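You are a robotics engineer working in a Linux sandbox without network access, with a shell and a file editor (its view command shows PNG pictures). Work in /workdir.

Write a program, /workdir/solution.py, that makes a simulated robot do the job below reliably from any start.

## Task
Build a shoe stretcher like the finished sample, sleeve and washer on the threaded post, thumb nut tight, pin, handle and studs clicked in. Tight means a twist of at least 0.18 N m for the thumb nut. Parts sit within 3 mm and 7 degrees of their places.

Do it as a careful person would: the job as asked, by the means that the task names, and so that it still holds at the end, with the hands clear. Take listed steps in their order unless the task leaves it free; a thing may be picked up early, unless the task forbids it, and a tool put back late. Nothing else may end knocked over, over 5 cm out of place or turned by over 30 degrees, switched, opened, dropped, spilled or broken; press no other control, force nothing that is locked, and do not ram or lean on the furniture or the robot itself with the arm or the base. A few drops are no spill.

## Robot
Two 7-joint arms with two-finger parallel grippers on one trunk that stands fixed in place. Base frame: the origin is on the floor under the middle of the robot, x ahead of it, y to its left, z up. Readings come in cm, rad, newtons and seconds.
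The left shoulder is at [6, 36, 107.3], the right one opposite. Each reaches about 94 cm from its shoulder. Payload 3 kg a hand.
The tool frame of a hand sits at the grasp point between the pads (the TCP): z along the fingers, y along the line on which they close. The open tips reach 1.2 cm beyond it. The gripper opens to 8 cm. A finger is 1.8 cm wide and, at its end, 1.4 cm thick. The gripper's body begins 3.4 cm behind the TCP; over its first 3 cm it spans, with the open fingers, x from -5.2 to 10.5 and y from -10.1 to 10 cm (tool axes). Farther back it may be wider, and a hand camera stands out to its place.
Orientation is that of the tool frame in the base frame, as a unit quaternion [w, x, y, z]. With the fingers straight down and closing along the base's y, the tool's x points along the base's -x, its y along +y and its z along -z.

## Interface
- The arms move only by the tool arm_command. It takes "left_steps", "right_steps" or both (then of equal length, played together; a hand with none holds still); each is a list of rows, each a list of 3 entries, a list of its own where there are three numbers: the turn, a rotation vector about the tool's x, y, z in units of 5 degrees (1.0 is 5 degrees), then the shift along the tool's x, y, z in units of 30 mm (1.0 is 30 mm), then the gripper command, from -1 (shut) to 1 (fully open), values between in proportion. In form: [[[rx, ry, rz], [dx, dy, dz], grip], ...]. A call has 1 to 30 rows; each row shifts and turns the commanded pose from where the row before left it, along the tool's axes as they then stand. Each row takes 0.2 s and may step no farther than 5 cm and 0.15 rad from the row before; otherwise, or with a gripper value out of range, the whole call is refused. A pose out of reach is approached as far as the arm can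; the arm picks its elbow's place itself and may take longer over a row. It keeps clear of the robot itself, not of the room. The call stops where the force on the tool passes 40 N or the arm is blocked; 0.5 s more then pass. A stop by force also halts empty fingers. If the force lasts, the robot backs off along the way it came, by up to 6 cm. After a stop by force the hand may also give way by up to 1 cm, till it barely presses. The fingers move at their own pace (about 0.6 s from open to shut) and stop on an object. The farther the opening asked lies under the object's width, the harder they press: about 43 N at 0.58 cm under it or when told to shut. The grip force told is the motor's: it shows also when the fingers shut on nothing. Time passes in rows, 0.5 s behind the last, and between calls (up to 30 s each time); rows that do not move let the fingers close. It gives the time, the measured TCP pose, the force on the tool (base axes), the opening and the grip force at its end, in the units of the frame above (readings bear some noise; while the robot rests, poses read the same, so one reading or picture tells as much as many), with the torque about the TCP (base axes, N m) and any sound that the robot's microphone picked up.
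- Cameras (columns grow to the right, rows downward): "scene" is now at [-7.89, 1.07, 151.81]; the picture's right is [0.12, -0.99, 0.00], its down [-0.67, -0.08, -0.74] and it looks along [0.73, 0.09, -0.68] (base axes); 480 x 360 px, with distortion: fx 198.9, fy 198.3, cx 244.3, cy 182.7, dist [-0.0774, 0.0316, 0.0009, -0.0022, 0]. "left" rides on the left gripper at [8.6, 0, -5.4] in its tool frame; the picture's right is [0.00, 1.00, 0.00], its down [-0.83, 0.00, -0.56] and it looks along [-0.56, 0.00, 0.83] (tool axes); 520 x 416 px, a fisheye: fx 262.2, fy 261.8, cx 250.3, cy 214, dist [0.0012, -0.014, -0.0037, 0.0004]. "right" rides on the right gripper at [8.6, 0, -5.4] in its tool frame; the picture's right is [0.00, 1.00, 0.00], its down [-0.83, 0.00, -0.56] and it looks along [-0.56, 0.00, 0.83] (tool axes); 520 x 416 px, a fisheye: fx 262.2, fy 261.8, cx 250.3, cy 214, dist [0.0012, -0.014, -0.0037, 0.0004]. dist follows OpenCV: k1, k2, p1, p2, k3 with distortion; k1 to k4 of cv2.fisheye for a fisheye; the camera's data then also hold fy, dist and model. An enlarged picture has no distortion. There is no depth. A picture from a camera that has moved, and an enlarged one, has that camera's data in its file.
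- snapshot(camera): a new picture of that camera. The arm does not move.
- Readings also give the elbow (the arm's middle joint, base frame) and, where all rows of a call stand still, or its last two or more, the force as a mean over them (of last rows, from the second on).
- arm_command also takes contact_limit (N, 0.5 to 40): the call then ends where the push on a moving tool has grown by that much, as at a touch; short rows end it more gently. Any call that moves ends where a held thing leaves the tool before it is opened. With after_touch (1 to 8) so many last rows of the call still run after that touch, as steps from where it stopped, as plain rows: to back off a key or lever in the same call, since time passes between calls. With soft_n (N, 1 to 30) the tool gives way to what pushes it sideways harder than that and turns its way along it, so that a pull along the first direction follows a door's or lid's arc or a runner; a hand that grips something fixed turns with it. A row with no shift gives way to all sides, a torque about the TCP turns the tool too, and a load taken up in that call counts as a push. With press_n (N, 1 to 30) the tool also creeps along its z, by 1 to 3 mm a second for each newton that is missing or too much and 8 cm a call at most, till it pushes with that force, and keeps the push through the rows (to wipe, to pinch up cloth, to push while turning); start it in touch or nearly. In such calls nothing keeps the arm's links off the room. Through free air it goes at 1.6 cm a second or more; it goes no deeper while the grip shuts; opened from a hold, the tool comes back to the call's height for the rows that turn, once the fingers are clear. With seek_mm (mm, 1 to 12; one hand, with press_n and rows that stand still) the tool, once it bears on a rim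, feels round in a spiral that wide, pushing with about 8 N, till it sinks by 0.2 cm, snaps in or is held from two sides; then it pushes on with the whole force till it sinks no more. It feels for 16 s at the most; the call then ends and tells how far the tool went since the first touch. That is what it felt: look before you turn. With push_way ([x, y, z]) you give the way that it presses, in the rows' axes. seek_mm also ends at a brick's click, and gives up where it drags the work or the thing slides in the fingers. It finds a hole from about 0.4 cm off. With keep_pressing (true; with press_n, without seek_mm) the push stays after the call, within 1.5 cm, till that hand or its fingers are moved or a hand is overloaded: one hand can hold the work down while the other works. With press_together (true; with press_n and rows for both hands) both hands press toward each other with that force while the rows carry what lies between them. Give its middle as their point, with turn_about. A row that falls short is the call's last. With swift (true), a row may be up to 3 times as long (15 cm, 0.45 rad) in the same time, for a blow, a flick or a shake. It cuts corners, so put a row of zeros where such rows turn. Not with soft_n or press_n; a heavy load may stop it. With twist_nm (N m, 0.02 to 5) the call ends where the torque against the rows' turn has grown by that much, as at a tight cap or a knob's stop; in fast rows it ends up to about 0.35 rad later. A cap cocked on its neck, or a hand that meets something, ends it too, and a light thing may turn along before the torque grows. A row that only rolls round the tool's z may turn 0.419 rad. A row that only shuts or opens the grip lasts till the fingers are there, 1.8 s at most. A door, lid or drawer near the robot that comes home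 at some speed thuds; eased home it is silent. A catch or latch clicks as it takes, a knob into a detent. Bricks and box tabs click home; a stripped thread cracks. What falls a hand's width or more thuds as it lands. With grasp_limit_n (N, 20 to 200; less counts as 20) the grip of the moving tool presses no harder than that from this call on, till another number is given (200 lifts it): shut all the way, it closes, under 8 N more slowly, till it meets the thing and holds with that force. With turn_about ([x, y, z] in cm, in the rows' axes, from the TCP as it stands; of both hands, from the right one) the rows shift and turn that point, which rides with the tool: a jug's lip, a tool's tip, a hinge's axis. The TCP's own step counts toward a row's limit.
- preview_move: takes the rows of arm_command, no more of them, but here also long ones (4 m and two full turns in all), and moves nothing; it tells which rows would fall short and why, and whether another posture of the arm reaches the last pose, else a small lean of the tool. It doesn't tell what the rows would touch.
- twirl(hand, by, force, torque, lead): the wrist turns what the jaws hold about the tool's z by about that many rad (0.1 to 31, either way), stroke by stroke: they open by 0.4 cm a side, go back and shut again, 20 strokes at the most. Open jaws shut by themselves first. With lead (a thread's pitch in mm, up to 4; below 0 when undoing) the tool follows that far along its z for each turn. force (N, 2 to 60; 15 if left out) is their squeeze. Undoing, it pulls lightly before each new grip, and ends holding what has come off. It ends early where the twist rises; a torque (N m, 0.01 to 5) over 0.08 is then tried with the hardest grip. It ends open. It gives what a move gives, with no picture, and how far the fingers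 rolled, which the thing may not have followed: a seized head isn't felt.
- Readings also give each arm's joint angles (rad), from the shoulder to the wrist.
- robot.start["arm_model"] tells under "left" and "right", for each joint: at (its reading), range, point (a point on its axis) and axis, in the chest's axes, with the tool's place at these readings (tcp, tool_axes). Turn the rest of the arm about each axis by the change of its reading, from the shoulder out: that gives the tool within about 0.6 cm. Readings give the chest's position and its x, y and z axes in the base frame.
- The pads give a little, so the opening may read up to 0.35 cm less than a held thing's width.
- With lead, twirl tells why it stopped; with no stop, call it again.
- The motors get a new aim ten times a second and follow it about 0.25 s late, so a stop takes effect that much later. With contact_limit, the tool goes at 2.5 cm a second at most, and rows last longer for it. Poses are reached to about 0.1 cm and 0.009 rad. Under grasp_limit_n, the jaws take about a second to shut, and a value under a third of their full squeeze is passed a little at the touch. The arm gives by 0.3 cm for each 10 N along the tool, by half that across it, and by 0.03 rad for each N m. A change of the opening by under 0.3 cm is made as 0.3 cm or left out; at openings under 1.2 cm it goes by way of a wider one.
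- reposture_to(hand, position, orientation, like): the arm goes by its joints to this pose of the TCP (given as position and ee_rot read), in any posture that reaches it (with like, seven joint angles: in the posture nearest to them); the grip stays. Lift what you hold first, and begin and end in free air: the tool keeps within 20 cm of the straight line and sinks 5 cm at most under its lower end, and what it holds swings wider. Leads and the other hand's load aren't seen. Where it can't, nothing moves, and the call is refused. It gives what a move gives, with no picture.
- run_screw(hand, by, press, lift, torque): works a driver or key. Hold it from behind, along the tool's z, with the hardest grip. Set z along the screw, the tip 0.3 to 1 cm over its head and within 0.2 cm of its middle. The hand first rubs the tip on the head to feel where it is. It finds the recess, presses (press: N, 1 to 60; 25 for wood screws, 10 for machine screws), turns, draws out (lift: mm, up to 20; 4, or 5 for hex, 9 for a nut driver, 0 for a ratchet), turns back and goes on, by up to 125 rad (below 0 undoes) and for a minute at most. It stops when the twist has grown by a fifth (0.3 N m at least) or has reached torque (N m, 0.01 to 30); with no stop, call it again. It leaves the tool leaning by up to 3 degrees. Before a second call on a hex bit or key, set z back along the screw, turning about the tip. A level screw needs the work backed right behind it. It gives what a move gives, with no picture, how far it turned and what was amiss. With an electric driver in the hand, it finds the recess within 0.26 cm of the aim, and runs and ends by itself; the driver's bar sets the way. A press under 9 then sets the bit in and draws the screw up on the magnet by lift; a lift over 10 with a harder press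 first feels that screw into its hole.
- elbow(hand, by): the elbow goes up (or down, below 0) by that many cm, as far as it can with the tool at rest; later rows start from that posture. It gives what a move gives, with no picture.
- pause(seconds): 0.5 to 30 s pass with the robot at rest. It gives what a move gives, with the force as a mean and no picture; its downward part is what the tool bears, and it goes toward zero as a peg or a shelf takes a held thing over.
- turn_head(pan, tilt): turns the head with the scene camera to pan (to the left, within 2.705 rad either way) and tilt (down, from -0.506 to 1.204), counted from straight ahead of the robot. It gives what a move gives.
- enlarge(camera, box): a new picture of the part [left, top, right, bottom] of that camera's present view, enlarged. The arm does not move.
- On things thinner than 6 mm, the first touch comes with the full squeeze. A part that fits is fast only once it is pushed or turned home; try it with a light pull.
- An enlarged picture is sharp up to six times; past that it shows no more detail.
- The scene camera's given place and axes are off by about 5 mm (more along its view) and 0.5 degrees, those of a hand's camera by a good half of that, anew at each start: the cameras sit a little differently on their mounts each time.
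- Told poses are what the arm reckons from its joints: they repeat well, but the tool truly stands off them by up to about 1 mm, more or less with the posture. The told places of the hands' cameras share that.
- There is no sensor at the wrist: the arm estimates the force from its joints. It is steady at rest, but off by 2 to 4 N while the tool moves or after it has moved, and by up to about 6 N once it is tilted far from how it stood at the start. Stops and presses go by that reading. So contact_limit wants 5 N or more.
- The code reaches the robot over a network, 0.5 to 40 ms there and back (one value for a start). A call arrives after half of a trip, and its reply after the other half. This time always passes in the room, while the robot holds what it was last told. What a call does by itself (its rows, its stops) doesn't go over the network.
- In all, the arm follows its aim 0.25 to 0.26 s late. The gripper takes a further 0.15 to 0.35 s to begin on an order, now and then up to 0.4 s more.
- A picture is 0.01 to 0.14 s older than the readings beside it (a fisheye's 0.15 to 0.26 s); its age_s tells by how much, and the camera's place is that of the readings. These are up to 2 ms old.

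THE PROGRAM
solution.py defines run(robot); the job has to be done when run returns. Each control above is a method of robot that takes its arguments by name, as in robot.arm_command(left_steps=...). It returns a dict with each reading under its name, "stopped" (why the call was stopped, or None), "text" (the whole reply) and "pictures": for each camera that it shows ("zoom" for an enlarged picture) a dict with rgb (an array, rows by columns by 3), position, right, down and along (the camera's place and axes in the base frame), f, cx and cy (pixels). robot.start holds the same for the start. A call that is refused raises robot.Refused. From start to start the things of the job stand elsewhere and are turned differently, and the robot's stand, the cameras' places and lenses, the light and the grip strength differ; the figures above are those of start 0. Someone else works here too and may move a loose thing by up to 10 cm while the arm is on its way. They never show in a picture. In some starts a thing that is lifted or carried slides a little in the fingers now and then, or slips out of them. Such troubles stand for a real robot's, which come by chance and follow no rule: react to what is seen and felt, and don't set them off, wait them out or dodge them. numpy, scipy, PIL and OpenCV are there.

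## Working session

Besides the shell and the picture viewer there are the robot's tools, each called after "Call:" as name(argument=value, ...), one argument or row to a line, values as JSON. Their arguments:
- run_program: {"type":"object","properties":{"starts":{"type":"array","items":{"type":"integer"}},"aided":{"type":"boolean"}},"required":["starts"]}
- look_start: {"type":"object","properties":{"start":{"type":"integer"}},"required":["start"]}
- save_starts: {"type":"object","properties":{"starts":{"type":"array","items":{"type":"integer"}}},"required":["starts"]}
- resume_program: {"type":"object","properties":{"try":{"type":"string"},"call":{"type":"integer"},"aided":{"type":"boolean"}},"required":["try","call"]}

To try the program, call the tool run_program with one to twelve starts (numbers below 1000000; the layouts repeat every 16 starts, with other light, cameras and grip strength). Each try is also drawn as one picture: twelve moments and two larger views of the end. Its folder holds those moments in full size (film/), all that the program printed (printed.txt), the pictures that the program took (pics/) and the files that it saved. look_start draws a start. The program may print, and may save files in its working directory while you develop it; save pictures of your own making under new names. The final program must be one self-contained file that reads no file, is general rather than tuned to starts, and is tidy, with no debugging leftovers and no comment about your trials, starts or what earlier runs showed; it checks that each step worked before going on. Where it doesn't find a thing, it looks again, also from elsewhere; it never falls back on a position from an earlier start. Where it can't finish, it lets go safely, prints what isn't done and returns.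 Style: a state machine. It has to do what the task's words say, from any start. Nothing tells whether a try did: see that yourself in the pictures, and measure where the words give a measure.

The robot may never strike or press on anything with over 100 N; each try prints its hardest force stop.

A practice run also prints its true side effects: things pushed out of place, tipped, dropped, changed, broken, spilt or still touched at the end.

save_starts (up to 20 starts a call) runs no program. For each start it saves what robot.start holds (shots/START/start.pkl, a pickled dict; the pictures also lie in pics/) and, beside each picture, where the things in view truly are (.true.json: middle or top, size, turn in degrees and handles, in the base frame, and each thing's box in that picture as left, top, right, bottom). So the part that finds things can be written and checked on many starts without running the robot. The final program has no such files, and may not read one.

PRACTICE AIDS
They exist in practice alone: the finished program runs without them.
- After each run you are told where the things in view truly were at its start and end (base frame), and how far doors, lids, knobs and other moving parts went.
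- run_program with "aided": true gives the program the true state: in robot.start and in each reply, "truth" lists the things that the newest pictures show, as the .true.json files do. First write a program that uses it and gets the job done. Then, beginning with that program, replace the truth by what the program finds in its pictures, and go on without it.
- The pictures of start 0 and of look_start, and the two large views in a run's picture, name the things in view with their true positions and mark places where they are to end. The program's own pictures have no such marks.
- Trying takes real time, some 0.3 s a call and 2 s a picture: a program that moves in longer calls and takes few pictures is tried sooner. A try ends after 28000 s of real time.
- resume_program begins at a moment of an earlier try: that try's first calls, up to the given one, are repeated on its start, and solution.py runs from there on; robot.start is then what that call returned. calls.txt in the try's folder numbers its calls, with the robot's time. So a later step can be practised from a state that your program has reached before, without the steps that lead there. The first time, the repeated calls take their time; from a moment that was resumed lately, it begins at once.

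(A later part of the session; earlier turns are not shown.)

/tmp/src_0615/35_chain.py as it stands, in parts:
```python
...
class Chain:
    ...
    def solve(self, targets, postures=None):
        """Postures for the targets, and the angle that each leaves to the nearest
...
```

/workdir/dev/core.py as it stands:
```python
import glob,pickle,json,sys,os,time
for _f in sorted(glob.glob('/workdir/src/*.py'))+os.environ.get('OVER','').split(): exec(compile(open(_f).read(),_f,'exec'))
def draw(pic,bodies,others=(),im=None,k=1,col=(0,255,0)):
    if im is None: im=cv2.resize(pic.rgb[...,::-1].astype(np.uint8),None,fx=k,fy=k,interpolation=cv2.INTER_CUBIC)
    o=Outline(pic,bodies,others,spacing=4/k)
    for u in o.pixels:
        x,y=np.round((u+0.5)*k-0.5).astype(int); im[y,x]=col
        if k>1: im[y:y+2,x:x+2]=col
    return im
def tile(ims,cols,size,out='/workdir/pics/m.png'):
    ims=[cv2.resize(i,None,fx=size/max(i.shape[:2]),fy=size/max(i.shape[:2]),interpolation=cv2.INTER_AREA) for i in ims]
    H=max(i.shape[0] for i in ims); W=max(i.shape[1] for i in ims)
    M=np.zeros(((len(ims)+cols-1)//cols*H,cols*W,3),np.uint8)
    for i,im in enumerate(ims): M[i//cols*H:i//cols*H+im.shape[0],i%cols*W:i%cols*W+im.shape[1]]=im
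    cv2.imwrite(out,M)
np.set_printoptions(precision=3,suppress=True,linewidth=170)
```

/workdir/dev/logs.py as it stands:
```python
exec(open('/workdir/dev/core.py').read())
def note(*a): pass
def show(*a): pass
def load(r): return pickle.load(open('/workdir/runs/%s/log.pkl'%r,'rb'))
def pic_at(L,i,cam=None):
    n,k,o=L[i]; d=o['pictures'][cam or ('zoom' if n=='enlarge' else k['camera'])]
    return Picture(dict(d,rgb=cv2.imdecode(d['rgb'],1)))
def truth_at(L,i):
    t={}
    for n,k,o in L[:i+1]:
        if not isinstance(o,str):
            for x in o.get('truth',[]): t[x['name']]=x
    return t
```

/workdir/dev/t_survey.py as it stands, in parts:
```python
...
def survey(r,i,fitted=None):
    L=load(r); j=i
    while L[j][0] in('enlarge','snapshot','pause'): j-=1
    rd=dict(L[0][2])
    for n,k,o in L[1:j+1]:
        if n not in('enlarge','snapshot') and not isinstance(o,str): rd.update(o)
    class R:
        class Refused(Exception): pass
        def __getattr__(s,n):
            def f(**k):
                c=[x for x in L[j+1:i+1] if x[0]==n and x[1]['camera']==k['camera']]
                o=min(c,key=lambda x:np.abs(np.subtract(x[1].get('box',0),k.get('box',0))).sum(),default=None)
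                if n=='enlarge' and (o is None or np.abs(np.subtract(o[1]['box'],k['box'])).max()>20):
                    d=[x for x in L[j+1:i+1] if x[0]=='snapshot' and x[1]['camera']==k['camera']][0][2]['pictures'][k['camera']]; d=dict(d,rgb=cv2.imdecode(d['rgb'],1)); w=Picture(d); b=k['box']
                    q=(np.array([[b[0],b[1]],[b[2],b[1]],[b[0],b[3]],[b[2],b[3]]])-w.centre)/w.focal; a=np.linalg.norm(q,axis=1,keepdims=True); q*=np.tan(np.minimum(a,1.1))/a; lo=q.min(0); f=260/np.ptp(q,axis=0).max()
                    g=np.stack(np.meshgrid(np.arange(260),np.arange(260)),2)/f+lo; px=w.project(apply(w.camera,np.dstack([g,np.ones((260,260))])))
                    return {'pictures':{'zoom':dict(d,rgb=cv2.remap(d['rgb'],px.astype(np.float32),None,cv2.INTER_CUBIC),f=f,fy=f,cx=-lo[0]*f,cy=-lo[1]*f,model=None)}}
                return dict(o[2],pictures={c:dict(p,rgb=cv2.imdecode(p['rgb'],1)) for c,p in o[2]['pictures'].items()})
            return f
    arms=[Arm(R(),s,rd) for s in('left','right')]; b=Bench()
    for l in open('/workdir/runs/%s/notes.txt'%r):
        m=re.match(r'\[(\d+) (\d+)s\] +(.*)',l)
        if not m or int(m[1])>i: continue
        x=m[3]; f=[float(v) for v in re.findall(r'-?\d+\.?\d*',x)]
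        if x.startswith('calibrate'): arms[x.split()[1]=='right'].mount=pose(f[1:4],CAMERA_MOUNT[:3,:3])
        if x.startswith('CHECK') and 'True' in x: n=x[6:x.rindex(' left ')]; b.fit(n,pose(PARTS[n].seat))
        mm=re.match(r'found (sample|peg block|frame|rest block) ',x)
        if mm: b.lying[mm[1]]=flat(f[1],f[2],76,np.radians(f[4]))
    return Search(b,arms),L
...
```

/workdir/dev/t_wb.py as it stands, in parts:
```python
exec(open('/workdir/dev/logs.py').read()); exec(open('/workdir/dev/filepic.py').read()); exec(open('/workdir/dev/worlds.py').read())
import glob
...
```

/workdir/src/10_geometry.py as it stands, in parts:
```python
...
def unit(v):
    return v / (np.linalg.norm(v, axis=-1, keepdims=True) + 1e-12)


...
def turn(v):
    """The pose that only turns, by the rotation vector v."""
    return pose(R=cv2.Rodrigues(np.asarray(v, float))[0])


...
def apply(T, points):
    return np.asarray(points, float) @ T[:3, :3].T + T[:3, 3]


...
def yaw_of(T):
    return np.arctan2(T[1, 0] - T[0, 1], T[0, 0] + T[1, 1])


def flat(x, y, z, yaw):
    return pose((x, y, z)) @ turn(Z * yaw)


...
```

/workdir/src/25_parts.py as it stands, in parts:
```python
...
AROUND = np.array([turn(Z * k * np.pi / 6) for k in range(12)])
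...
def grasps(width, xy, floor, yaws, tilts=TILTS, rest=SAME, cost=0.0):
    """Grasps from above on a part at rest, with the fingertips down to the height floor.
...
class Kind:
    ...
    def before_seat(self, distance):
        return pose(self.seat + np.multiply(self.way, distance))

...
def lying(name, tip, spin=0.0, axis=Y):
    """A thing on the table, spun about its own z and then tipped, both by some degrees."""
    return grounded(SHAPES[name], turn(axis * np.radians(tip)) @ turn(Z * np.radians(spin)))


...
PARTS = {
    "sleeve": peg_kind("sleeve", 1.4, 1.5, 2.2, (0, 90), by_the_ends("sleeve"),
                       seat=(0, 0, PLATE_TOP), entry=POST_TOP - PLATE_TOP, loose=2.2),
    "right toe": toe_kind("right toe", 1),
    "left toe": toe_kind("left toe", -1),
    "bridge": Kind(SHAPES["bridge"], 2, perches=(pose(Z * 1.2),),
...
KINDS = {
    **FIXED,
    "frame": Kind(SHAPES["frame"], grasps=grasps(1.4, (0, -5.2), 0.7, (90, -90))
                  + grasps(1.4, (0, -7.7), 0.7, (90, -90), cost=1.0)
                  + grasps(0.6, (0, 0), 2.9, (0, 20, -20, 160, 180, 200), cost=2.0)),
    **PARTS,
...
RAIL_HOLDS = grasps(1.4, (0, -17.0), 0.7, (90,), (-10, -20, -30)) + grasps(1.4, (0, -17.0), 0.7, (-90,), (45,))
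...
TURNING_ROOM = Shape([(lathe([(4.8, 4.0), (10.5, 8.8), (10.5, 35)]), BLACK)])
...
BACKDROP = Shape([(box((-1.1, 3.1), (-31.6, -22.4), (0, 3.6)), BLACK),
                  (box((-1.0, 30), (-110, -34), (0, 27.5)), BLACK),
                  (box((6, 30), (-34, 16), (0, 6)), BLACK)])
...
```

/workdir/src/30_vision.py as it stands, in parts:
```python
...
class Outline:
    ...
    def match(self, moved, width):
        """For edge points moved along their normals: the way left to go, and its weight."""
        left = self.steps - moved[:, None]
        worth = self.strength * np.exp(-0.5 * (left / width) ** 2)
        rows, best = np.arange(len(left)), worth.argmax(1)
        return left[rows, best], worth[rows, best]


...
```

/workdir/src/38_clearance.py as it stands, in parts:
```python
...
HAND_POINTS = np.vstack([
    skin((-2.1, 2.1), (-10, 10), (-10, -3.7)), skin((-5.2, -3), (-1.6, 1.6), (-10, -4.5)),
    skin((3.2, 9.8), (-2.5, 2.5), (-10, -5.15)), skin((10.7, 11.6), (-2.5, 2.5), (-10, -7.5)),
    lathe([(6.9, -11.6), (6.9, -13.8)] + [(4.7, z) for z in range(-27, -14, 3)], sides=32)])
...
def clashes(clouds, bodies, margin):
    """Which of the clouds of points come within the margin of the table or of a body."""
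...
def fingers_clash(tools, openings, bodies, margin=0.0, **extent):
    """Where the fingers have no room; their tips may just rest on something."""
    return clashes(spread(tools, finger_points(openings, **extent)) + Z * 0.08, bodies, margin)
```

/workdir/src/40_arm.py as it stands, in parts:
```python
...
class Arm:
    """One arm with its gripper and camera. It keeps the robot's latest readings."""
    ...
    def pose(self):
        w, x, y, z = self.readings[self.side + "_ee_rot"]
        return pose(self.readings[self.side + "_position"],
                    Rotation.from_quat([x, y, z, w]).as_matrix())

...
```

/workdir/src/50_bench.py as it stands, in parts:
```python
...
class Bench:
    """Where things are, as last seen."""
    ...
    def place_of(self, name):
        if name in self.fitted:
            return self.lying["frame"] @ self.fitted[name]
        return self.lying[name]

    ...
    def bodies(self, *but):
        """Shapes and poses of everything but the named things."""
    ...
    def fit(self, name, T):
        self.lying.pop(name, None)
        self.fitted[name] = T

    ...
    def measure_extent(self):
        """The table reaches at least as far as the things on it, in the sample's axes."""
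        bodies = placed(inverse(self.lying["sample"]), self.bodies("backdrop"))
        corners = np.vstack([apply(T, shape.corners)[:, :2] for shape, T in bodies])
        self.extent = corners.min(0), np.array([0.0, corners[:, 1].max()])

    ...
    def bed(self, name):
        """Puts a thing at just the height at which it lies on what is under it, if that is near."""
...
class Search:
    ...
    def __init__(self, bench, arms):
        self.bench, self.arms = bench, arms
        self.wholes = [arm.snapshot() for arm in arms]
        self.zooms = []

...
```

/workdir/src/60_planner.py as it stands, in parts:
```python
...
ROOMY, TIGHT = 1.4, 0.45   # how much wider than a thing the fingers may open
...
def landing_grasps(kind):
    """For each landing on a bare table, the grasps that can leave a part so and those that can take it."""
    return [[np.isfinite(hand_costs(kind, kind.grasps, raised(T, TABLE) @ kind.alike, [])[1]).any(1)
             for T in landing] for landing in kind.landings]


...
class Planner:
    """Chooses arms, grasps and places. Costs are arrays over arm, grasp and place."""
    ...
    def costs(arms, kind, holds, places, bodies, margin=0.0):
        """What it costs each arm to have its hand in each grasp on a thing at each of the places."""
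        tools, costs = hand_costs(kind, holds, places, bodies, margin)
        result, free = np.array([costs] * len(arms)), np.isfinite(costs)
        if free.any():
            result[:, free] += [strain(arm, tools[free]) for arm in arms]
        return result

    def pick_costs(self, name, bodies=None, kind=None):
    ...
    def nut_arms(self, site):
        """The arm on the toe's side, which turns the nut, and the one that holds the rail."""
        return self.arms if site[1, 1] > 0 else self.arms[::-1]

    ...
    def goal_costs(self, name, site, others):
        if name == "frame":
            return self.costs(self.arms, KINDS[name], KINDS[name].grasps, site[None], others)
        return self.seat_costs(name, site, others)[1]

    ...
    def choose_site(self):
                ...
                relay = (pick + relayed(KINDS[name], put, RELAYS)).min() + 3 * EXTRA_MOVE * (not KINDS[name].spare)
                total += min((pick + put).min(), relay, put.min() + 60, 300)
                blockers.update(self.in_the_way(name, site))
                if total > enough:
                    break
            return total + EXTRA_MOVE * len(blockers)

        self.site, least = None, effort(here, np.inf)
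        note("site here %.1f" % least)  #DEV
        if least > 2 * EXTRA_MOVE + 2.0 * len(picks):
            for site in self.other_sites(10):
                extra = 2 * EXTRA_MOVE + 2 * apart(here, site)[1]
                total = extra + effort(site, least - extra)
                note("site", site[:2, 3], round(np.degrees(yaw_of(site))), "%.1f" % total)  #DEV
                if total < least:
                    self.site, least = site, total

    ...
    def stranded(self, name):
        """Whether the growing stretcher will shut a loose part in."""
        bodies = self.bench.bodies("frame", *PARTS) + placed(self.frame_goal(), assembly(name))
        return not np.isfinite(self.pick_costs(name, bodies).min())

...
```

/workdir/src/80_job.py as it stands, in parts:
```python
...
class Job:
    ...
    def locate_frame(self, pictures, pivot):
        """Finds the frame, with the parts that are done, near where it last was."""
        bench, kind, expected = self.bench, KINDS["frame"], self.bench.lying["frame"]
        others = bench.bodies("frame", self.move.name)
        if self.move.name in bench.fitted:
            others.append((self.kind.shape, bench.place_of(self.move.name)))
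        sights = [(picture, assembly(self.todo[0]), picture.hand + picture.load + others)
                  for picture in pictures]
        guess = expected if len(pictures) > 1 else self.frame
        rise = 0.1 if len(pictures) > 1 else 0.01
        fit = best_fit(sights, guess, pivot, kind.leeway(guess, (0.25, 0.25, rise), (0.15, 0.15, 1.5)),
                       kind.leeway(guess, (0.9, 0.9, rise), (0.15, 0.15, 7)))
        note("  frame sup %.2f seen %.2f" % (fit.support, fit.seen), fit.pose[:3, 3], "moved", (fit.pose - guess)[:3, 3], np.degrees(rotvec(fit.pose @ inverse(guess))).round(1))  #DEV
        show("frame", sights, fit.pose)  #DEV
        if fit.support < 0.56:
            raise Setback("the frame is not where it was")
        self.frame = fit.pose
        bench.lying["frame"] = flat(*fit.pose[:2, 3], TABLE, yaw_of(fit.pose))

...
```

```bash
cd /workdir && cat dev/worlds.py | head -40; cat > dev/at.py <<'EOF'
"""at.py: bench_at(run,call) rebuilds the planner from the notes"""
exec(open('/workdir/dev/logs.py').read())
np.set_printoptions(precision=2,suppress=True,linewidth=200)
def bench_at(r,i):
    L=load(r); rd=dict(L[0][2])
    for n,k,o in L[1:i+1]:
        if n not in('enlarge','snapshot') and not isinstance(o,str): rd.update(o)
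    arms=[Arm(None,s,rd) for s in('left','right')]; b=Bench(); p=Planner(b,arms)
    f='/workdir/runs/%s/benches.pkl'%r
    if os.path.exists(f):
        b.lying,b.fitted,b.extent,p.site=[x for c,x in pickle.load(open(f,'rb')) if c<=i][-1]; return b,p
    for l in open('/workdir/runs/%s/notes.txt'%r):
        m=re.match(r'\[(\d+) (\d+)s\] +(.*)',l)
        if not m or int(m[1])>i: continue
        x=m[3]; f=[float(v) for v in re.findall(r'-?\d+\.?\d*',x)]
        if x.startswith('CHECK') and 'True' in x: n=x[6:x.rindex(' left ')]; b.fit(n,pose(PARTS[n].seat))
        if x.startswith('frame sup'): b.lying['frame']=flat(f[2],f[3],76,yaw_of(b.lying['frame'])+np.radians(f[-1]))
        if mm:=re.match(r'found ([a-z ]+) \d',x):
            u=unit(np.array(f[5:8])); T=turn(unit(np.cross(u,Z))*np.arccos(u[2])); b.lying[mm[1]]=pose(f[1:4])@turn(Z*(np.radians(f[4])-yaw_of(T)))@T; b.bed(mm[1])
        if x.startswith('site here') and b.extent is None: b.measure_extent()
    return b,p
EOF
python3 - <<'EOF'
import os
exec(open('/workdir/dev/at.py').read())
for s in (96,97,98,100,104):
    st=load('031_start%d'%s)[0][2]; print(st['chest position'],np.round(st['chest axes'][0],3),st['arm_model']['right']['point'][0],np.round(np.linalg.norm(np.diff(st['arm_model']['right']['point'],axis=0),axis=1),2))
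b,p=bench_at('031_start104',353)
for n in('handle','right stud','left stud'):
    pk=p.pick_costs(n).min(2); pt=p.goal_costs(n,b.lying['frame'],b.bodies(n,'frame')).min(2)
    print(n,[np.flatnonzero(np.isfinite(x)).tolist() for x in (*pk,*pt)])
print(b.lying['handle'],b.lying['frame'][:3,3],[np.flatnonzero(x).tolist() for l in landing_grasps(KINDS['handle']) for x in l])
EOF
```

```text
NAMES={'stretcher frame':'frame','finished sample stretcher':'sample','peg block':'peg block','rest block':'rest block','bridge plate':'bridge','left toe half':'left toe','right toe half':'right toe','stretcher heel':'heel','thumb nut':'nut','stretcher handle':'handle'}
def world(s):
    W={}
    for f in glob.glob('/workdir/shots/%d/pics/*.true.json'%s):
        for t in json.load(open(f))['things']:
            n=NAMES.get(t['name'],'sleeve' if 'sleeve' in t['name'] else None)
            if 'lock pin' in t['name']: W.setdefault('peg block',flat(*t['centre'][:2],76,np.radians(t['yaw']))@pose((2,0,0)))
            if not n: continue
            R=turn(Z*np.radians(t['yaw']))@(turn(X*np.radians(t['tilt'])) if n=='handle' else SAME)
            T=pose(t['centre'])@R@pose(-KINDS[n].shape.middle)
            T[2,3]={'bridge':77.2,'handle':76.8 if t['tilt']>45 else 81.2}.get(n,76); W[n]=T
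    if 'sample' not in W: W['sample']=pose({8:(91,14.5,76),10:(71,9.5,76),11:(71,29.5,76)}[s])
    if s==9: W['handle']=pose((68.24,-11.05,78.24),Rotation.from_matrix([[-.04,.56,-.83],[-.87,-.43,-.24],[-.49,.71,.5]]).as_matrix())
    for n,k in(('washer',0),('pin',0),('right stud',0),('left stud',1)): W[n]=W['peg block']@HOMES[n][k][1]
    return W
def jitter(s):
    r=np.random.default_rng(s); W=world(s%16); d=np.array([r.choice([61,66,71,76,81,86,91])-W['sample'][0,3],r.choice([5,10,15,20,25])+4.5-W['sample'][1,3],0])
    W={n:pose(d)@T for n,T in W.items()}; B=Bench(); B.lying=W; B.measure_extent(); P=Planner(B,[])
    for n in('frame','sleeve','nut','heel','left toe','right toe','handle'):
        if n=='handle' and W[n][2,3]>77: continue
        for i in range(30):
            c=apply(W[n],KINDS[n].shape.middle); a=r.uniform(-3,3) if n in('heel','handle','nut') else r.uniform(-.15,.15)+np.pi*(n=='frame')*(r.random()<.2)
            T=pose((*r.uniform(-6,6,2),0))@about(c,Z*a)@W[n]; p=apply(T,KINDS[n].shape.points)
            if P.on_table(p[None])[0] and not touches(p,B.bodies(n),1.5).any(): W[n]=T; break
    return W
[0.0, 0.01, 107.29] [ 1. -0.  0.] [6.0, -36.0, 0.0] [ 0.   31.59  8.25 39.27  0.   13.86]
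[0.01, -0.01, 107.32] [ 1. -0.  0.] [6.0, -36.0, 0.0] [ 0.   31.6   8.25 39.28  0.   13.86]
[-0.01, -0.01, 107.3] [ 1. -0.  0.] [6.0, -36.0, 0.0] [ 0.   31.6   8.25 39.28  0.   13.84]
[0.0, -0.0, 107.3] [ 1. -0.  0.] [6.0, -36.0, 0.0] [ 0.   31.6   8.25 39.28  0.   13.85]
[0.01, 0.01, 107.3] [ 1. -0.  0.] [6.0, -36.0, 0.0] [ 0.   31.6   8.25 39.28  0.   13.85]
handle [[], [9, 16, 17, 22, 23, 31, 34, 35, 37, 40, 41], [6], [0, 1, 2, 3, 4, 5, 6]]
right stud [[0, 1, 2, 3, 4, 5, 6, 14, 20, 21, 24], [0, 1, 2, 3, 4, 5, 6, 14, 20, 21, 24], [0, 1, 2, 3, 4, 5, 6, 11, 14, 20, 21, 22, 23, 24], [1, 2, 3, 4, 5, 6, 11, 20, 23, 24]]
left stud [[0, 1, 2, 3, 4, 5, 6, 14, 20, 21, 24], [0, 1, 2, 3, 4, 5, 6, 14, 20, 21, 24], [0, 1, 2, 3, 4, 5, 6, 11, 20, 21, 22, 23, 24], [1, 2, 3, 4, 5, 6, 11, 20, 21, 22, 23, 24]]
[[ -1.    -0.     0.03  79.28]
 [  0.03  -0.06   1.   -27.59]
 [  0.     1.     0.06  76.85]
 [  0.     0.     0.     1.  ]] [77.68  2.52 76.  ] [[7, 8, 9, 10, 11, 12, 13, 14, 15, 16, 17, 18, 19, 20, 21, 22, 23, 24, 31, 32, 33, 34, 35, 36, 37, 38, 39, 40, 41, 42], [7, 8, 9, 10, 11, 12, 13, 14, 15, 16, 17, 18, 19, 20, 21, 22, 23, 24, 31, 32, 33, 34, 35, 36, 37, 38, 39, 40, 41, 42], [7, 8, 9, 10, 12, 25, 26, 27, 28, 29, 30, 43, 44, 45, 46, 47, 48], [7, 8, 9, 10, 11, 12, 13, 14, 15, 16, 17, 18, 19, 20, 21, 22, 23, 24, 31, 32, 33, 34, 35, 36, 37, 38, 39, 40, 41, 42]]
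```

```bash
cd /workdir && sed -i '2a import os' dev/at.py && python3 - <<'EOF'
exec(open('/workdir/dev/at.py').read())
b,p=bench_at('031_start104',353); K=KINDS['handle']; site=b.lying['frame']
for g in (9,12):
  for k,A in enumerate(AROUND):
    T=site@pose(K.seat)@A@K.grasps[g].tool
    if T[2,2]>0: break
    hp=apply(T,HAND_POINTS)[None]
    who=[n for n in b.lying if n not in('handle',) and clashes(hp,[(KINDS[n].shape,b.lying[n])],.7)[0]]+[n for n in b.fitted if clashes(hp,[(KINDS[n].shape,b.place_of(n))],.7)[0]]+['back']*int(clashes(hp,[(BACKDROP,b.lying['sample'])],.7)[0])
    print(g,k,T[:3,2],'low %.1f'%(hp[0,:,2].min()-76),who,fingers_clash(T[None],np.array([6.85]),b.bodies('handle'))[0],[a.chain.solve([T])[1].round(2) for a in p.arms],p.arms[1].chain.solve([T])[0])
b,p=bench_at('031_start98',97); K=KINDS['nut']; print(p.stranded('nut'))
for g in range(7):
  o=[]
  for k,A in enumerate(AROUND):
    T=b.lying['nut']@A@K.grasps[g].tool; hp=apply(T,HAND_POINTS)[None]
    m=max([m for m in np.arange(-1,2,.1) if not clashes(hp,b.bodies('frame',*PARTS),m)[0]],default=-9)
    if m>-.5: o.append('%d:m%.1f e%.2f'%(k,m,p.arms[1].chain.solve([T])[1][0]))
  print(g,o)
EOF
```

```text
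12 0 [ 0.16 -0.82 -0.54] low -0.6 ['sample', 'peg block', 'frame', 'rest block', 'right stud', 'left stud', 'sleeve', 'right toe', 'left toe', 'bridge', 'washer', 'nut', 'heel', 'pin', 'back'] False [array([-1.]), array([-1.])] [[ 0.69  1.51 -0.63  0.5  -0.27  1.58  1.94]]
12 1 [ 0.55 -0.63 -0.54] low -0.6 ['sample', 'peg block', 'frame', 'rest block', 'right stud', 'left stud', 'sleeve', 'right toe', 'left toe', 'bridge', 'washer', 'nut', 'heel', 'pin', 'back'] False [array([-1.]), array([0.03])] [[ 0.72  1.09 -0.42  1.28 -0.89  0.82  2.04]]
12 2 [ 0.79 -0.27 -0.54] low -0.6 ['sample', 'peg block', 'frame', 'rest block', 'right stud', 'left stud', 'sleeve', 'right toe', 'left toe', 'bridge', 'washer', 'nut', 'heel', 'pin', 'back'] True [array([0.03]), array([-1.])] [[ 0.19  0.92  0.18  1.51 -1.91  0.65  2.08]]
12 3 [ 0.82  0.16 -0.54] low -0.6 ['sample', 'peg block', 'frame', 'rest block', 'right stud', 'left stud', 'sleeve', 'right toe', 'left toe', 'bridge', 'washer', 'nut', 'heel', 'pin', 'back'] True [array([-1.]), array([-1.])] [[ 1.18  1.58 -1.49  1.69 -1.25  0.1   2.08]]
12 4 [ 0.63  0.55 -0.54] low -0.6 ['sample', 'peg block', 'frame', 'rest block', 'right stud', 'left stud', 'sleeve', 'right toe', 'left toe', 'bridge', 'washer', 'nut', 'heel', 'pin', 'back'] False [array([-1.]), array([0.32])] [[ 0.26  0.91  0.01  1.5   2.05  0.42 -2.35]]
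12 5 [ 0.27  0.79 -0.54] low -0.6 ['sample', 'peg block', 'frame', 'rest block', 'right stud', 'left stud', 'sleeve', 'right toe', 'left toe', 'bridge', 'washer', 'nut', 'heel', 'pin', 'back'] False [array([-1.]), array([0.63])] [[-0.05  1.    0.27  1.39  1.21  0.73 -2.13]]
12 6 [-0.16  0.82 -0.54] low -0.6 ['sample', 'peg block', 'frame', 'rest block', 'right stud', 'left stud', 'sleeve', 'right toe', 'left toe', 'bridge', 'washer', 'nut', 'heel', 'pin', 'back'] False [array([-1.]), array([0.21])] [[-0.07  1.37  0.32  0.71  0.68  1.34 -1.99]]
12 7 [-0.55  0.63 -0.54] low -0.6 ['sample', 'peg block', 'frame', 'rest block', 'right stud', 'left stud', 'sleeve', 'right toe', 'left toe', 'bridge', 'washer', 'nut', 'heel', 'pin', 'back'] False [array([-1.]), array([-1.])] [[ 0.53  1.73  0.88  0.5  -0.03  3.02 -1.98]]
12 8 [-0.79  0.27 -0.54] low -0.6 ['sample', 'peg block', 'frame', 'rest block', 'right stud', 'left stud', 'sleeve', 'right toe', 'left toe', 'bridge', 'washer', 'nut', 'heel', 'pin', 'back'] False [array([-1.]), array([-1.])] [[0.88 1.73 2.09 0.5  1.53 3.12 0.82]]
12 9 [-0.82 -0.16 -0.54] low -0.6 ['sample', 'peg block', 'frame', 'rest block', 'right stud', 'left stud', 'sleeve', 'right toe', 'left toe', 'bridge', 'washer', 'nut', 'heel', 'pin', 'back'] True [array([-1.]), array([-1.])] [[ 0.14  1.73  0.87  0.5   1.33  3.12 -0.78]]
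12 10 [-0.63 -0.55 -0.54] low -0.6 ['sample', 'peg block', 'frame', 'rest block', 'right stud', 'left stud', 'sleeve', 'right toe', 'left toe', 'bridge', 'washer', 'nut', 'heel', 'pin', 'back'] True [array([-1.]), array([-1.])] [[-0.04  1.73 -1.57  0.5  -1.86  2.85 -3.65]]
12 11 [-0.27 -0.79 -0.54] low -0.6 ['sample', 'peg block', 'frame', 'rest block', 'right stud', 'left stud', 'sleeve', 'right toe', 'left toe', 'bridge', 'washer', 'nut', 'heel', 'pin', 'back'] False [array([-1.]), array([-1.])] [[-0.29  1.73 -0.48  0.5   1.21  2.89  2.08]]
False
0 []
1 []
2 ['0:m-0.4 e0.26']
3 ['0:m0.5 e0.04', '11:m0.3 e0.23']
4 []
5 ['0:m1.2 e-1.00', '11:m1.1 e0.19']
6 ['5:m-0.1 e0.34', '6:m0.2 e-1.00']
```

```bash
cd /workdir && for s in 96 97 100 101 102 103 105 106 107; do echo -n "$s: "; grep "plan handle\|site here" runs/031_start$s/notes.txt | sed 's/.*\] plan handle//; s/cost 0//; s/.*\] site/site/' | tr '\n' ';'; echo; done; python3 - <<'EOF'
exec(open('/workdir/dev/at.py').read())
b,p=bench_at('031_start104',353); K=KINDS['handle']; site=b.lying['frame']
for g in range(7,len(K.grasps)):
  for k,A in enumerate(AROUND):
    T=site@K.before_seat(.3)@A@K.grasps[g].tool
    hp=apply(T,HAND_POINTS)[None]
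    if T[2,2]>-.2 or abs(T[2,1])>.3 or hp[0,:,2].min()<76.7: break
    e=[a.chain.solve([T])[1][0].round(2) for a in p.arms]
    if max(e)<0: continue
    who=[n for n in b.lying if n not in('handle',) and clashes(hp,[(KINDS[n].shape,b.lying[n])],.7)[0]]+[n for n in b.fitted if clashes(hp,[(KINDS[n].shape,b.place_of(n))],.7)[0]]+['back']*int(clashes(hp,[(BACKDROP,b.lying['sample'])],.7)[0])
    fm=max([m for m in np.arange(-.5,.5,.05) if not fingers_clash(T[None],np.array([K.grasps[g].width+TIGHT]),b.bodies('handle'),m,stroke=TIGHT)[0]],default=-9)
    hm=max([m for m in np.arange(-1,2,.1) if not clashes(hp,b.bodies('handle'),m)[0]],default=-9)
    print(g,k,T[:3,2],'low %.1f'%(hp[0,:,2].min()-76),who,'fm %.2f hm %.1f'%(fm,hm),np.array(e))
EOF
```

```text
96: site here 27.4;site here 320.7;site here 320.7;site here 320.7;site here 22.5; right grasp 16  to [ 69.52 -15.84  76.8 ]; left grasp 8  to None; left grasp 0  to None;
97: site here 19.0; right grasp 13  to [ 62.89 -32.12  76.8 ]; right grasp 8  to None; right grasp 0  to None;
100: site here 324.2; right grasp 9  to [57.47 21.51 76.8 ]; right grasp 8  to None; right grasp 0  to None;
101: site here 27.3; left grasp 13  to [ 44.93 -14.21  76.8 ]; right grasp 8  to None; right grasp 8  to None; right grasp 0  to None;
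102: site here 1224.5; right grasp 7  to [77.84 -5.19 76.8 ]; right grasp 8  to None; left grasp 0  to None;
103: site here 22.6; left grasp 8  to None; right grasp 0  to None;
105: site here 327.4; right grasp 43  to [ 66.49 -23.47  78.5 ]; right grasp 8  to None; right grasp 0  to None;
106: site here 69.5; right grasp 8  to [50.49 11.99 78.5 ]; right grasp 8  to None; right grasp 0  to None;
107: site here 321.1;site here 315.9; right grasp 8  to None; right grasp 0  to None;
8 1 [ 0.6  -0.68 -0.42] low 2.5 ['heel', 'pin'] fm 0.45 hm -0.2 [-1.    0.64]
8 2 [ 0.86 -0.29 -0.42] low 2.5 [] fm -0.40 hm 0.9 [0.03 0.56]
8 5 [ 0.29  0.86 -0.42] low 2.5 ['back'] fm 0.45 hm 0.5 [-1.   0.7]
```

```bash
cd /workdir && grep "^\[9[4-7] " runs/031_start98/notes.txt | cut -c1-150; python3 - <<'EOF'
exec(open('/workdir/dev/at.py').read())
b,p=bench_at('031_start98',97); K=KINDS['nut']; T0=b.lying['nut']; print(T0[:3,3],np.degrees(yaw_of(T0)))
o=[]
for d in range(-15,16,1):
    T=T0@turn(Z*np.radians(d))@AROUND[11]@K.grasps[5].tool; q,e=p.arms[1].chain.solve([T]); 
    if d%3==0: print(d,q,e)
    b.lying['nut']=T0@turn(Z*np.radians(d)); o.append(int(p.stranded('nut')))
print(o, p.arms[1].chain.low,p.arms[1].chain.high)
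EOF
```

```text
[95 111s] == check
[97 112s]   frame sup 0.95 seen 0.51 [66.42  5.54 75.96] moved [ 0.04 -0.    0.01] [ 0.  -0.1 -0.5]
[97 112s]   see right toe sup 0.99 seen 0.98 [66.45  5.61 76.29] moved [0.04 0.07 0.02] [-0.1 -0.2  0.2]
[97 112s] CHECK right toe left 0.02 askew 0.3 True
[97 112s] == choose
[97 112s] plan nut right grasp -1 cost 0 to [ 60.32 -25.41  76.  ]
[ 76.35 -19.67  76.01] -5.0
-15 [[ 0.32  0.86 -0.09  1.63 -0.86  0.45  1.64]] [0.35]
-12 [[ 0.3   0.86 -0.07  1.64 -0.9   0.42  1.62]] [0.32]
-9 [[ 0.28  0.86 -0.06  1.65 -0.93  0.39  1.59]] [0.29]
-6 [[ 0.26  0.85 -0.05  1.66 -0.96  0.36  1.56]] [0.26]
-3 [[ 0.25  0.85 -0.04  1.67 -0.98  0.32  1.52]] [0.22]
0 [[ 0.25  0.85 -0.05  1.68 -0.98  0.29  1.48]] [0.19]
3 [[ 0.26  0.85 -0.07  1.69 -0.96  0.24  1.42]] [0.14]
6 [[ 0.29  0.86 -0.11  1.7  -0.9   0.19  1.33]] [0.09]
9 [[ 0.32  0.86 -0.15  1.72 -0.82  0.13  1.23]] [0.03]
12 [[ 0.32  0.86 -0.17  1.73 -0.76  0.1   1.13]] [0.]
15 [[ 0.32  0.86 -0.17  1.74 -0.7   0.1   1.02]] [-1.]
[1, 1, 1, 0, 0, 0, 0, 0, 1, 1, 1, 1, 1, 1, 1, 0, 0, 0, 0, 0, 0, 0, 0, 0, 1, 1, 1, 1, 1, 1, 1] [-2.86 -1.73 -2.86  0.5  -2.86  0.1  -3.65] [2.86 1.73 2.86 3.04 2.86 3.12 2.08]
```

```bash
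cd /workdir && python3 - <<'EOF'
exec(open('/workdir/dev/at.py').read())
b,p=bench_at('031_start96',218); K=KINDS['nut']; s0=b.lying['frame']; print(s0[:3,3],np.degrees(yaw_of(s0))); b.fit('nut',pose(K.seat))
oth=b.bodies('frame')
for d in (-3,-2,-1,0,1,2):
    site=s0@turn(Z*np.radians(d)); o=[]
    for g in RAIL_HOLDS:
        T=site@g.tool; hp=apply(T,HAND_POINTS)[None]
        who=[n for n in b.lying if n!='frame' and clashes(hp,[(KINDS[n].shape,b.lying[n])],.7)[0]]+['turn']*int(clashes(hp,[(TURNING_ROOM,site)],.7)[0])
        hm=max([m for m in np.arange(-1,2,.1) if not clashes(hp,oth+[(TURNING_ROOM,site)],m)[0]],default=-9)
        o.append('%s %.1f e%.2f'%(who[:2],hm,p.nut_arms(site)[1].chain.solve([T])[1][0]))
    print(d,p.costs(p.nut_arms(site)[:1],K,K.grasps[:1],site@pose(K.seat)@AROUND[6:],oth).ravel(),o)
EOF
sed -n 1,229p src/40_arm.py | grep -n "def " ; sed -n 76,250p src/30_vision.py | grep -n "rgb\|tones"
```

```text
[75.32  4.97 76.  ] 178.50000000000003
-3 [inf inf inf inf inf inf] ['[] 1.7 e0.67', '[] 1.9 e0.69', '[] 1.7 e0.76', "['sample'] 0.4 e0.72"]
-2 [inf inf inf inf inf inf] ['[] 1.7 e0.66', '[] 1.9 e0.68', '[] 1.7 e0.74', "['sample'] 0.4 e0.73"]
-1 [inf inf inf inf inf inf] ['[] 1.7 e0.65', '[] 1.9 e0.66', '[] 1.6 e0.72', "['sample'] 0.4 e0.75"]
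0 [inf inf inf inf inf inf] ['[] 1.7 e0.63', '[] 1.9 e0.64', '[] 1.4 e0.70', "['sample'] 0.4 e0.76"]
1 [inf inf inf inf inf inf] ['[] 1.7 e0.62', '[] 1.9 e0.63', '[] 1.3 e0.68', "['sample'] 0.4 e0.78"]
2 [inf inf inf inf inf inf] ['[] 1.7 e0.61', '[] 1.9 e0.61', '[] 1.2 e0.66', "['sample'] 0.3 e0.79"]
36:    def __init__(self, robot, side, readings):
45:    def pose(self):
51:    def gap(self):
55:    def joints(self):
59:    def force(self):
63:    def torque(self):
66:    def call(self, control, **arguments):
80:    def rows(self, targets, step, spin):
95:    def move(self, *targets, step=2.0, spin=0.14, **options):
104:    def feel(self, target, step=0.15, limit=TOUCH):
108:    def settle(self, target, tolerance=0.04):
115:    def bear_down(self, force, *targets, **options):
119:    def let_up(self):
123:    def grip(self, opening):
129:    def tip_points(self):
135:    def lifted(self, T, level):
140:    def route(self, goal, posture, bodies):
159:    def travel(self, goal, bodies):
181:    def hand_bodies(self, T):
185:    def aim(self, picture, T):
191:    def picture(self, control, **arguments):
199:    def snapshot(self):
203:    def lens(self):
206:    def zoom(self, points, margin=12):
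214:    def calibrate(self):
55:        tones = sum(sample(self.picture.tones, lines + k * along) for k in (-1.5, 0, 1.5)) / 3
56:        slope = np.linalg.norm(tones[:, 2:] - tones[:, :-2], axis=2) / 2
```

```bash
cd /workdir && python3 - <<'EOF'
exec(open('/workdir/dev/at.py').read())
b,p=bench_at('031_start96',218); print({n:T[:3,3] for n,T in b.lying.items()})
EOF
grep "found handle\|found heel" runs/031_start96/notes.txt | cut -c1-150; sed -n 60,229p src/40_arm.py
```

```text
{'sample': array([86.04, 29.41, 76.03]), 'peg block': array([61.86,  8.03, 76.01]), 'frame': array([75.32,  4.97, 76.  ]), 'heel': array([79.57, -8.33, 76.  ]), 'rest block': array([68.97, -4.08, 75.92]), 'right stud': array([61.63, 14.82, 78.19]), 'left stud': array([61.44, 19.52, 78.19]), 'handle': array([ 73.75, -19.61,  76.83]), 'nut': array([ 71.4 , -30.15,  76.01]), 'pin': array([61.82,  9.95, 78.76])}
[34 26s]   found heel 0.94 [79.57 -8.33 76.06] 117 up [-0. -0.  1.] False
[45 26s]   found handle 0.90 [ 73.75 -19.61  76.87] -170 up [0.   1.   0.06] False
[229 276s]   found heel 0.97 [79.57 -8.34 76.02] 117 up [-0. -0.  1.] False
[234 276s]   found handle 0.95 [ 73.77 -19.63  76.81] -170 up [-0.    1.    0.05] False
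        return np.array(self.readings[self.side + "_wrist_force"])

    @property
    def torque(self):
        return np.array(self.readings[self.side + "_wrist_torque"])

    def call(self, control, **arguments):
        """Runs a control; tells why it stopped short, or None."""
        try:
            reply = getattr(self.robot, control)(**arguments)
        except self.robot.Refused as refusal:
            raise Setback(f"the robot refused a move: {refusal}") from refusal
        self.readings.update(reply)
        self.still = control == "pause"
        self.heard += "".join(line for line in reply["text"].splitlines() if line.startswith("heard"))
        if self.hold and self.gap < 0.5 * self.hold.gap:
            self.hold = None
            raise Setback("the part left the fingers")
        return reply["stopped"]

    def rows(self, targets, step, spin):
        """Rows that lead through the target poses in straight lines."""
        rows, here = [], self.pose
        grip = float(np.clip(2 * self.opening / WIDEST - 1, -1, 1))
        for target in targets:
            distance, angle = apart(here, target)
            count = int(np.ceil(max(distance / step, angle / spin, 0.5)))
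            for left in range(count, 0, -1):
                there = blend(here, target, 1 / left)
                change = inverse(here) @ there
                rows.append([(np.degrees(rotvec(change)) / 5).tolist(),
                             (change[:3, 3] / 3).tolist(), grip])
                here = there
        return rows

    def move(self, *targets, step=2.0, spin=0.14, **options):
        """Goes through the poses; tells why it stopped short, or None."""
        rows = self.rows(targets, step, spin)
        for first in range(0, len(rows), 30):
            steps = {self.side + "_steps": rows[first:first + 30]}
            if stopped := self.call("arm_command", **steps, **options):
                return stopped
        return None

    def feel(self, target, step=0.15, limit=TOUCH):
        """Goes gently toward a pose; tells whether a touch ended the way."""
        return bool(self.move(target, step=step, contact_limit=limit))

    def settle(self, target, tolerance=0.04):
        """Corrects the pose till it is reached closely."""
        for _ in range(4):
            distance, angle = apart(self.pose, target)
            if (distance < tolerance and angle < 0.01) or self.feel(target, 0.4):
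                return

    def bear_down(self, force, *targets, **options):
        """Presses straight down while it goes through the poses."""
        return self.move(*targets, press_n=force, push_way=(-self.pose[2, :3]).tolist(), **options)

    def let_up(self):
        """Takes a press back, by as much as the arm has given."""
        self.move(raised(self.pose, 0.03 * max(self.force[2], 0.0)), step=0.3)

    def grip(self, opening):
        """Sets the fingers; a stop by force halts them, so they are then told again."""
        self.opening = min(opening, WIDEST)
        if self.move(self.pose):
            self.move(self.pose)

    def tip_points(self):
        """Points on the fingers and on what they hold, in the tool's axes."""
        load = placed(self.hold.pose, self.hold.group) if self.hold else []
        return np.vstack([*finger_points([max(self.gap, self.opening)])]
                         + [apply(T, shape.points[::4]) for shape, T in load])

    def lifted(self, T, level):
        """The pose, raised till all of the hand and its load is above a level."""
        lowest = apply(T, np.vstack([self.tip_points(), HAND_POINTS]))[:, 2].min()
        return raised(T, max(level - lowest, 0.0))

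    def route(self, goal, posture, bodies):
        """A low, free path to above the goal, with the hand turning as the joints allow."""
        start = self.pose
        count = max(apart(start, goal)[0] / 1.5, np.abs(posture - self.joints).max() / 0.07, 2)
        shares = np.linspace(0, 1, 2 * int(count / 2) + 1)[:, None]
        line = self.chain.forward(self.joints + shares * (posture - self.joints))[0]
        line[:, :3, 3] = start[:3, 3] + shares * (goal - start)[:3, 3]
        line[[0, -1]] = start, goal
        tips = self.tip_points()
        lowest = spread(line, np.vstack([tips, HAND_POINTS]))[..., 2].min(1)
        for bow, level in itertools.product((0, 3, 6, 12, 20), (1.5, 3.5, 5.0, 6.8, 9.0, 13.0)):
            path = line.copy()
            path[:, 0, 3] -= bow * np.sin(np.pi * shares[:, 0])
            path[:, 2, 3] += np.maximum(TABLE + level - lowest, 0)
            if not (clashes(spread(path[1:-1], tips), bodies, 0.9).any()
                    or clashes(spread(path[1:-1], HAND_POINTS), bodies, 0.9).any()):
                return path[::2]
        raise Setback("there is no free way for the hand")

    def travel(self, goal, bodies):
        """Rises, crosses over the bodies and comes down to a pose in free air."""
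        (posture,), (ease,) = self.chain.solve([goal])
        if ease < 0:
            raise Setback("the place is out of reach")
        path = self.route(goal, posture, bodies)
        if apart(self.pose, path[0])[0] > 0.3:
            self.move(path[0])
        stopped = self.move(*path[1:], step=4.5, spin=0.149)
        if not stopped and apart(self.pose, path[-1])[1] > 0.1:
            self.move(self.lifted(self.pose, CLEAR + 8))
            high = self.lifted(goal, CLEAR + 8)
            x, y, z, w = Rotation.from_matrix(high[:3, :3]).as_quat().tolist()
            self.call("reposture_to", hand=self.side, position=high[:3, 3].tolist(),
                      orientation=[w, x, y, z], like=posture.tolist())
        for _ in range(2):
            if not stopped and apart(self.pose, goal)[0] > 0.25:
                low = self.lifted(goal, CLEAR - 0.5)[2, 3] > goal[2, 3]
                stopped = self.feel(goal, 0.5, 2 * TOUCH) if low else self.move(goal)
        if stopped or apart(self.pose, goal)[0] > 0.6:
            raise Setback(f"the {self.side} hand did not get where it should")

    def hand_bodies(self, T):
        """What of the hand may be in its camera's way."""
        return [(PALM, T)] + [(FINGER, T @ turn(Z * a) @ pose(Y * self.gap / 2)) for a in (0, np.pi)]

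    def aim(self, picture, T):
        """Tells a picture where the tool is, and with it the camera, the hand and its load."""
        picture.tool, picture.camera, picture.hand = T, T @ self.mount, self.hand_bodies(T)
        picture.load = placed(T @ self.hold.pose, self.hold.group) if self.hold else []
        return picture

    def picture(self, control, **arguments):
        """Takes a picture; it is older than the readings, so the arm has to be at rest."""
        if not self.still:
            self.call("pause", seconds=0.5)
        pictures = getattr(self.robot, control)(camera=self.side, **arguments)["pictures"]
        picture = Picture(pictures["zoom" if control == "enlarge" else self.side])
        return self.aim(picture, pose(self.pose[:3, 3], (picture.camera @ inverse(CAMERA_MOUNT))[:3, :3]))

    def snapshot(self):
        return self.picture("snapshot")

    def lens(self):
        return self.snapshot()

    def zoom(self, points, margin=12):
        """An enlarged picture that holds the points."""
        size = self.lens.size - 1
        pixels = np.clip(self.aim(self.lens, self.pose).project(points), (50, 0), size - (70, 0))
        side = np.clip(np.ptp(pixels, axis=0).max() + 2 * margin, 80, 300)
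        corner = np.clip((pixels.min(0) + pixels.max(0) - side) / 2, 0, size - side)
        return self.picture("enlarge", box=[int(v) for v in (*corner, *(corner + side))])

    def calibrate(self):
        """Finds how the camera sits on its mount from its view of the fingers."""
        sights = []
        for opening, groups in ((1.6, ([-1, 1],)), (WIDEST, ([-1], [1]))):
            self.grip(opening)
            for sides in groups:
                lines = np.vstack([(FINGER_EDGES + Y * self.gap / 2) * (1, s, 1) for s in sides])
                picture = self.zoom(apply(self.pose, lines.reshape(-1, 3)), margin=22)
                picture.camera = CAMERA_MOUNT
                fingers = Shape([], [(line, unit(X - Z)) for line in lines])
                sights.append((picture, [(fingers, SAME)], []))
        fit = Fit(sights, SAME, CAMERA_MOUNT[:3, 3], freedom(0.25, 0.2), discord=0.0)
        if fit.support > 0.65:
            self.mount, self.calibrated = inverse(fit.pose) @ CAMERA_MOUNT, True
        note("calibrate", self.side, round(fit.support, 2), self.mount[:3, 3])  #DEV
```

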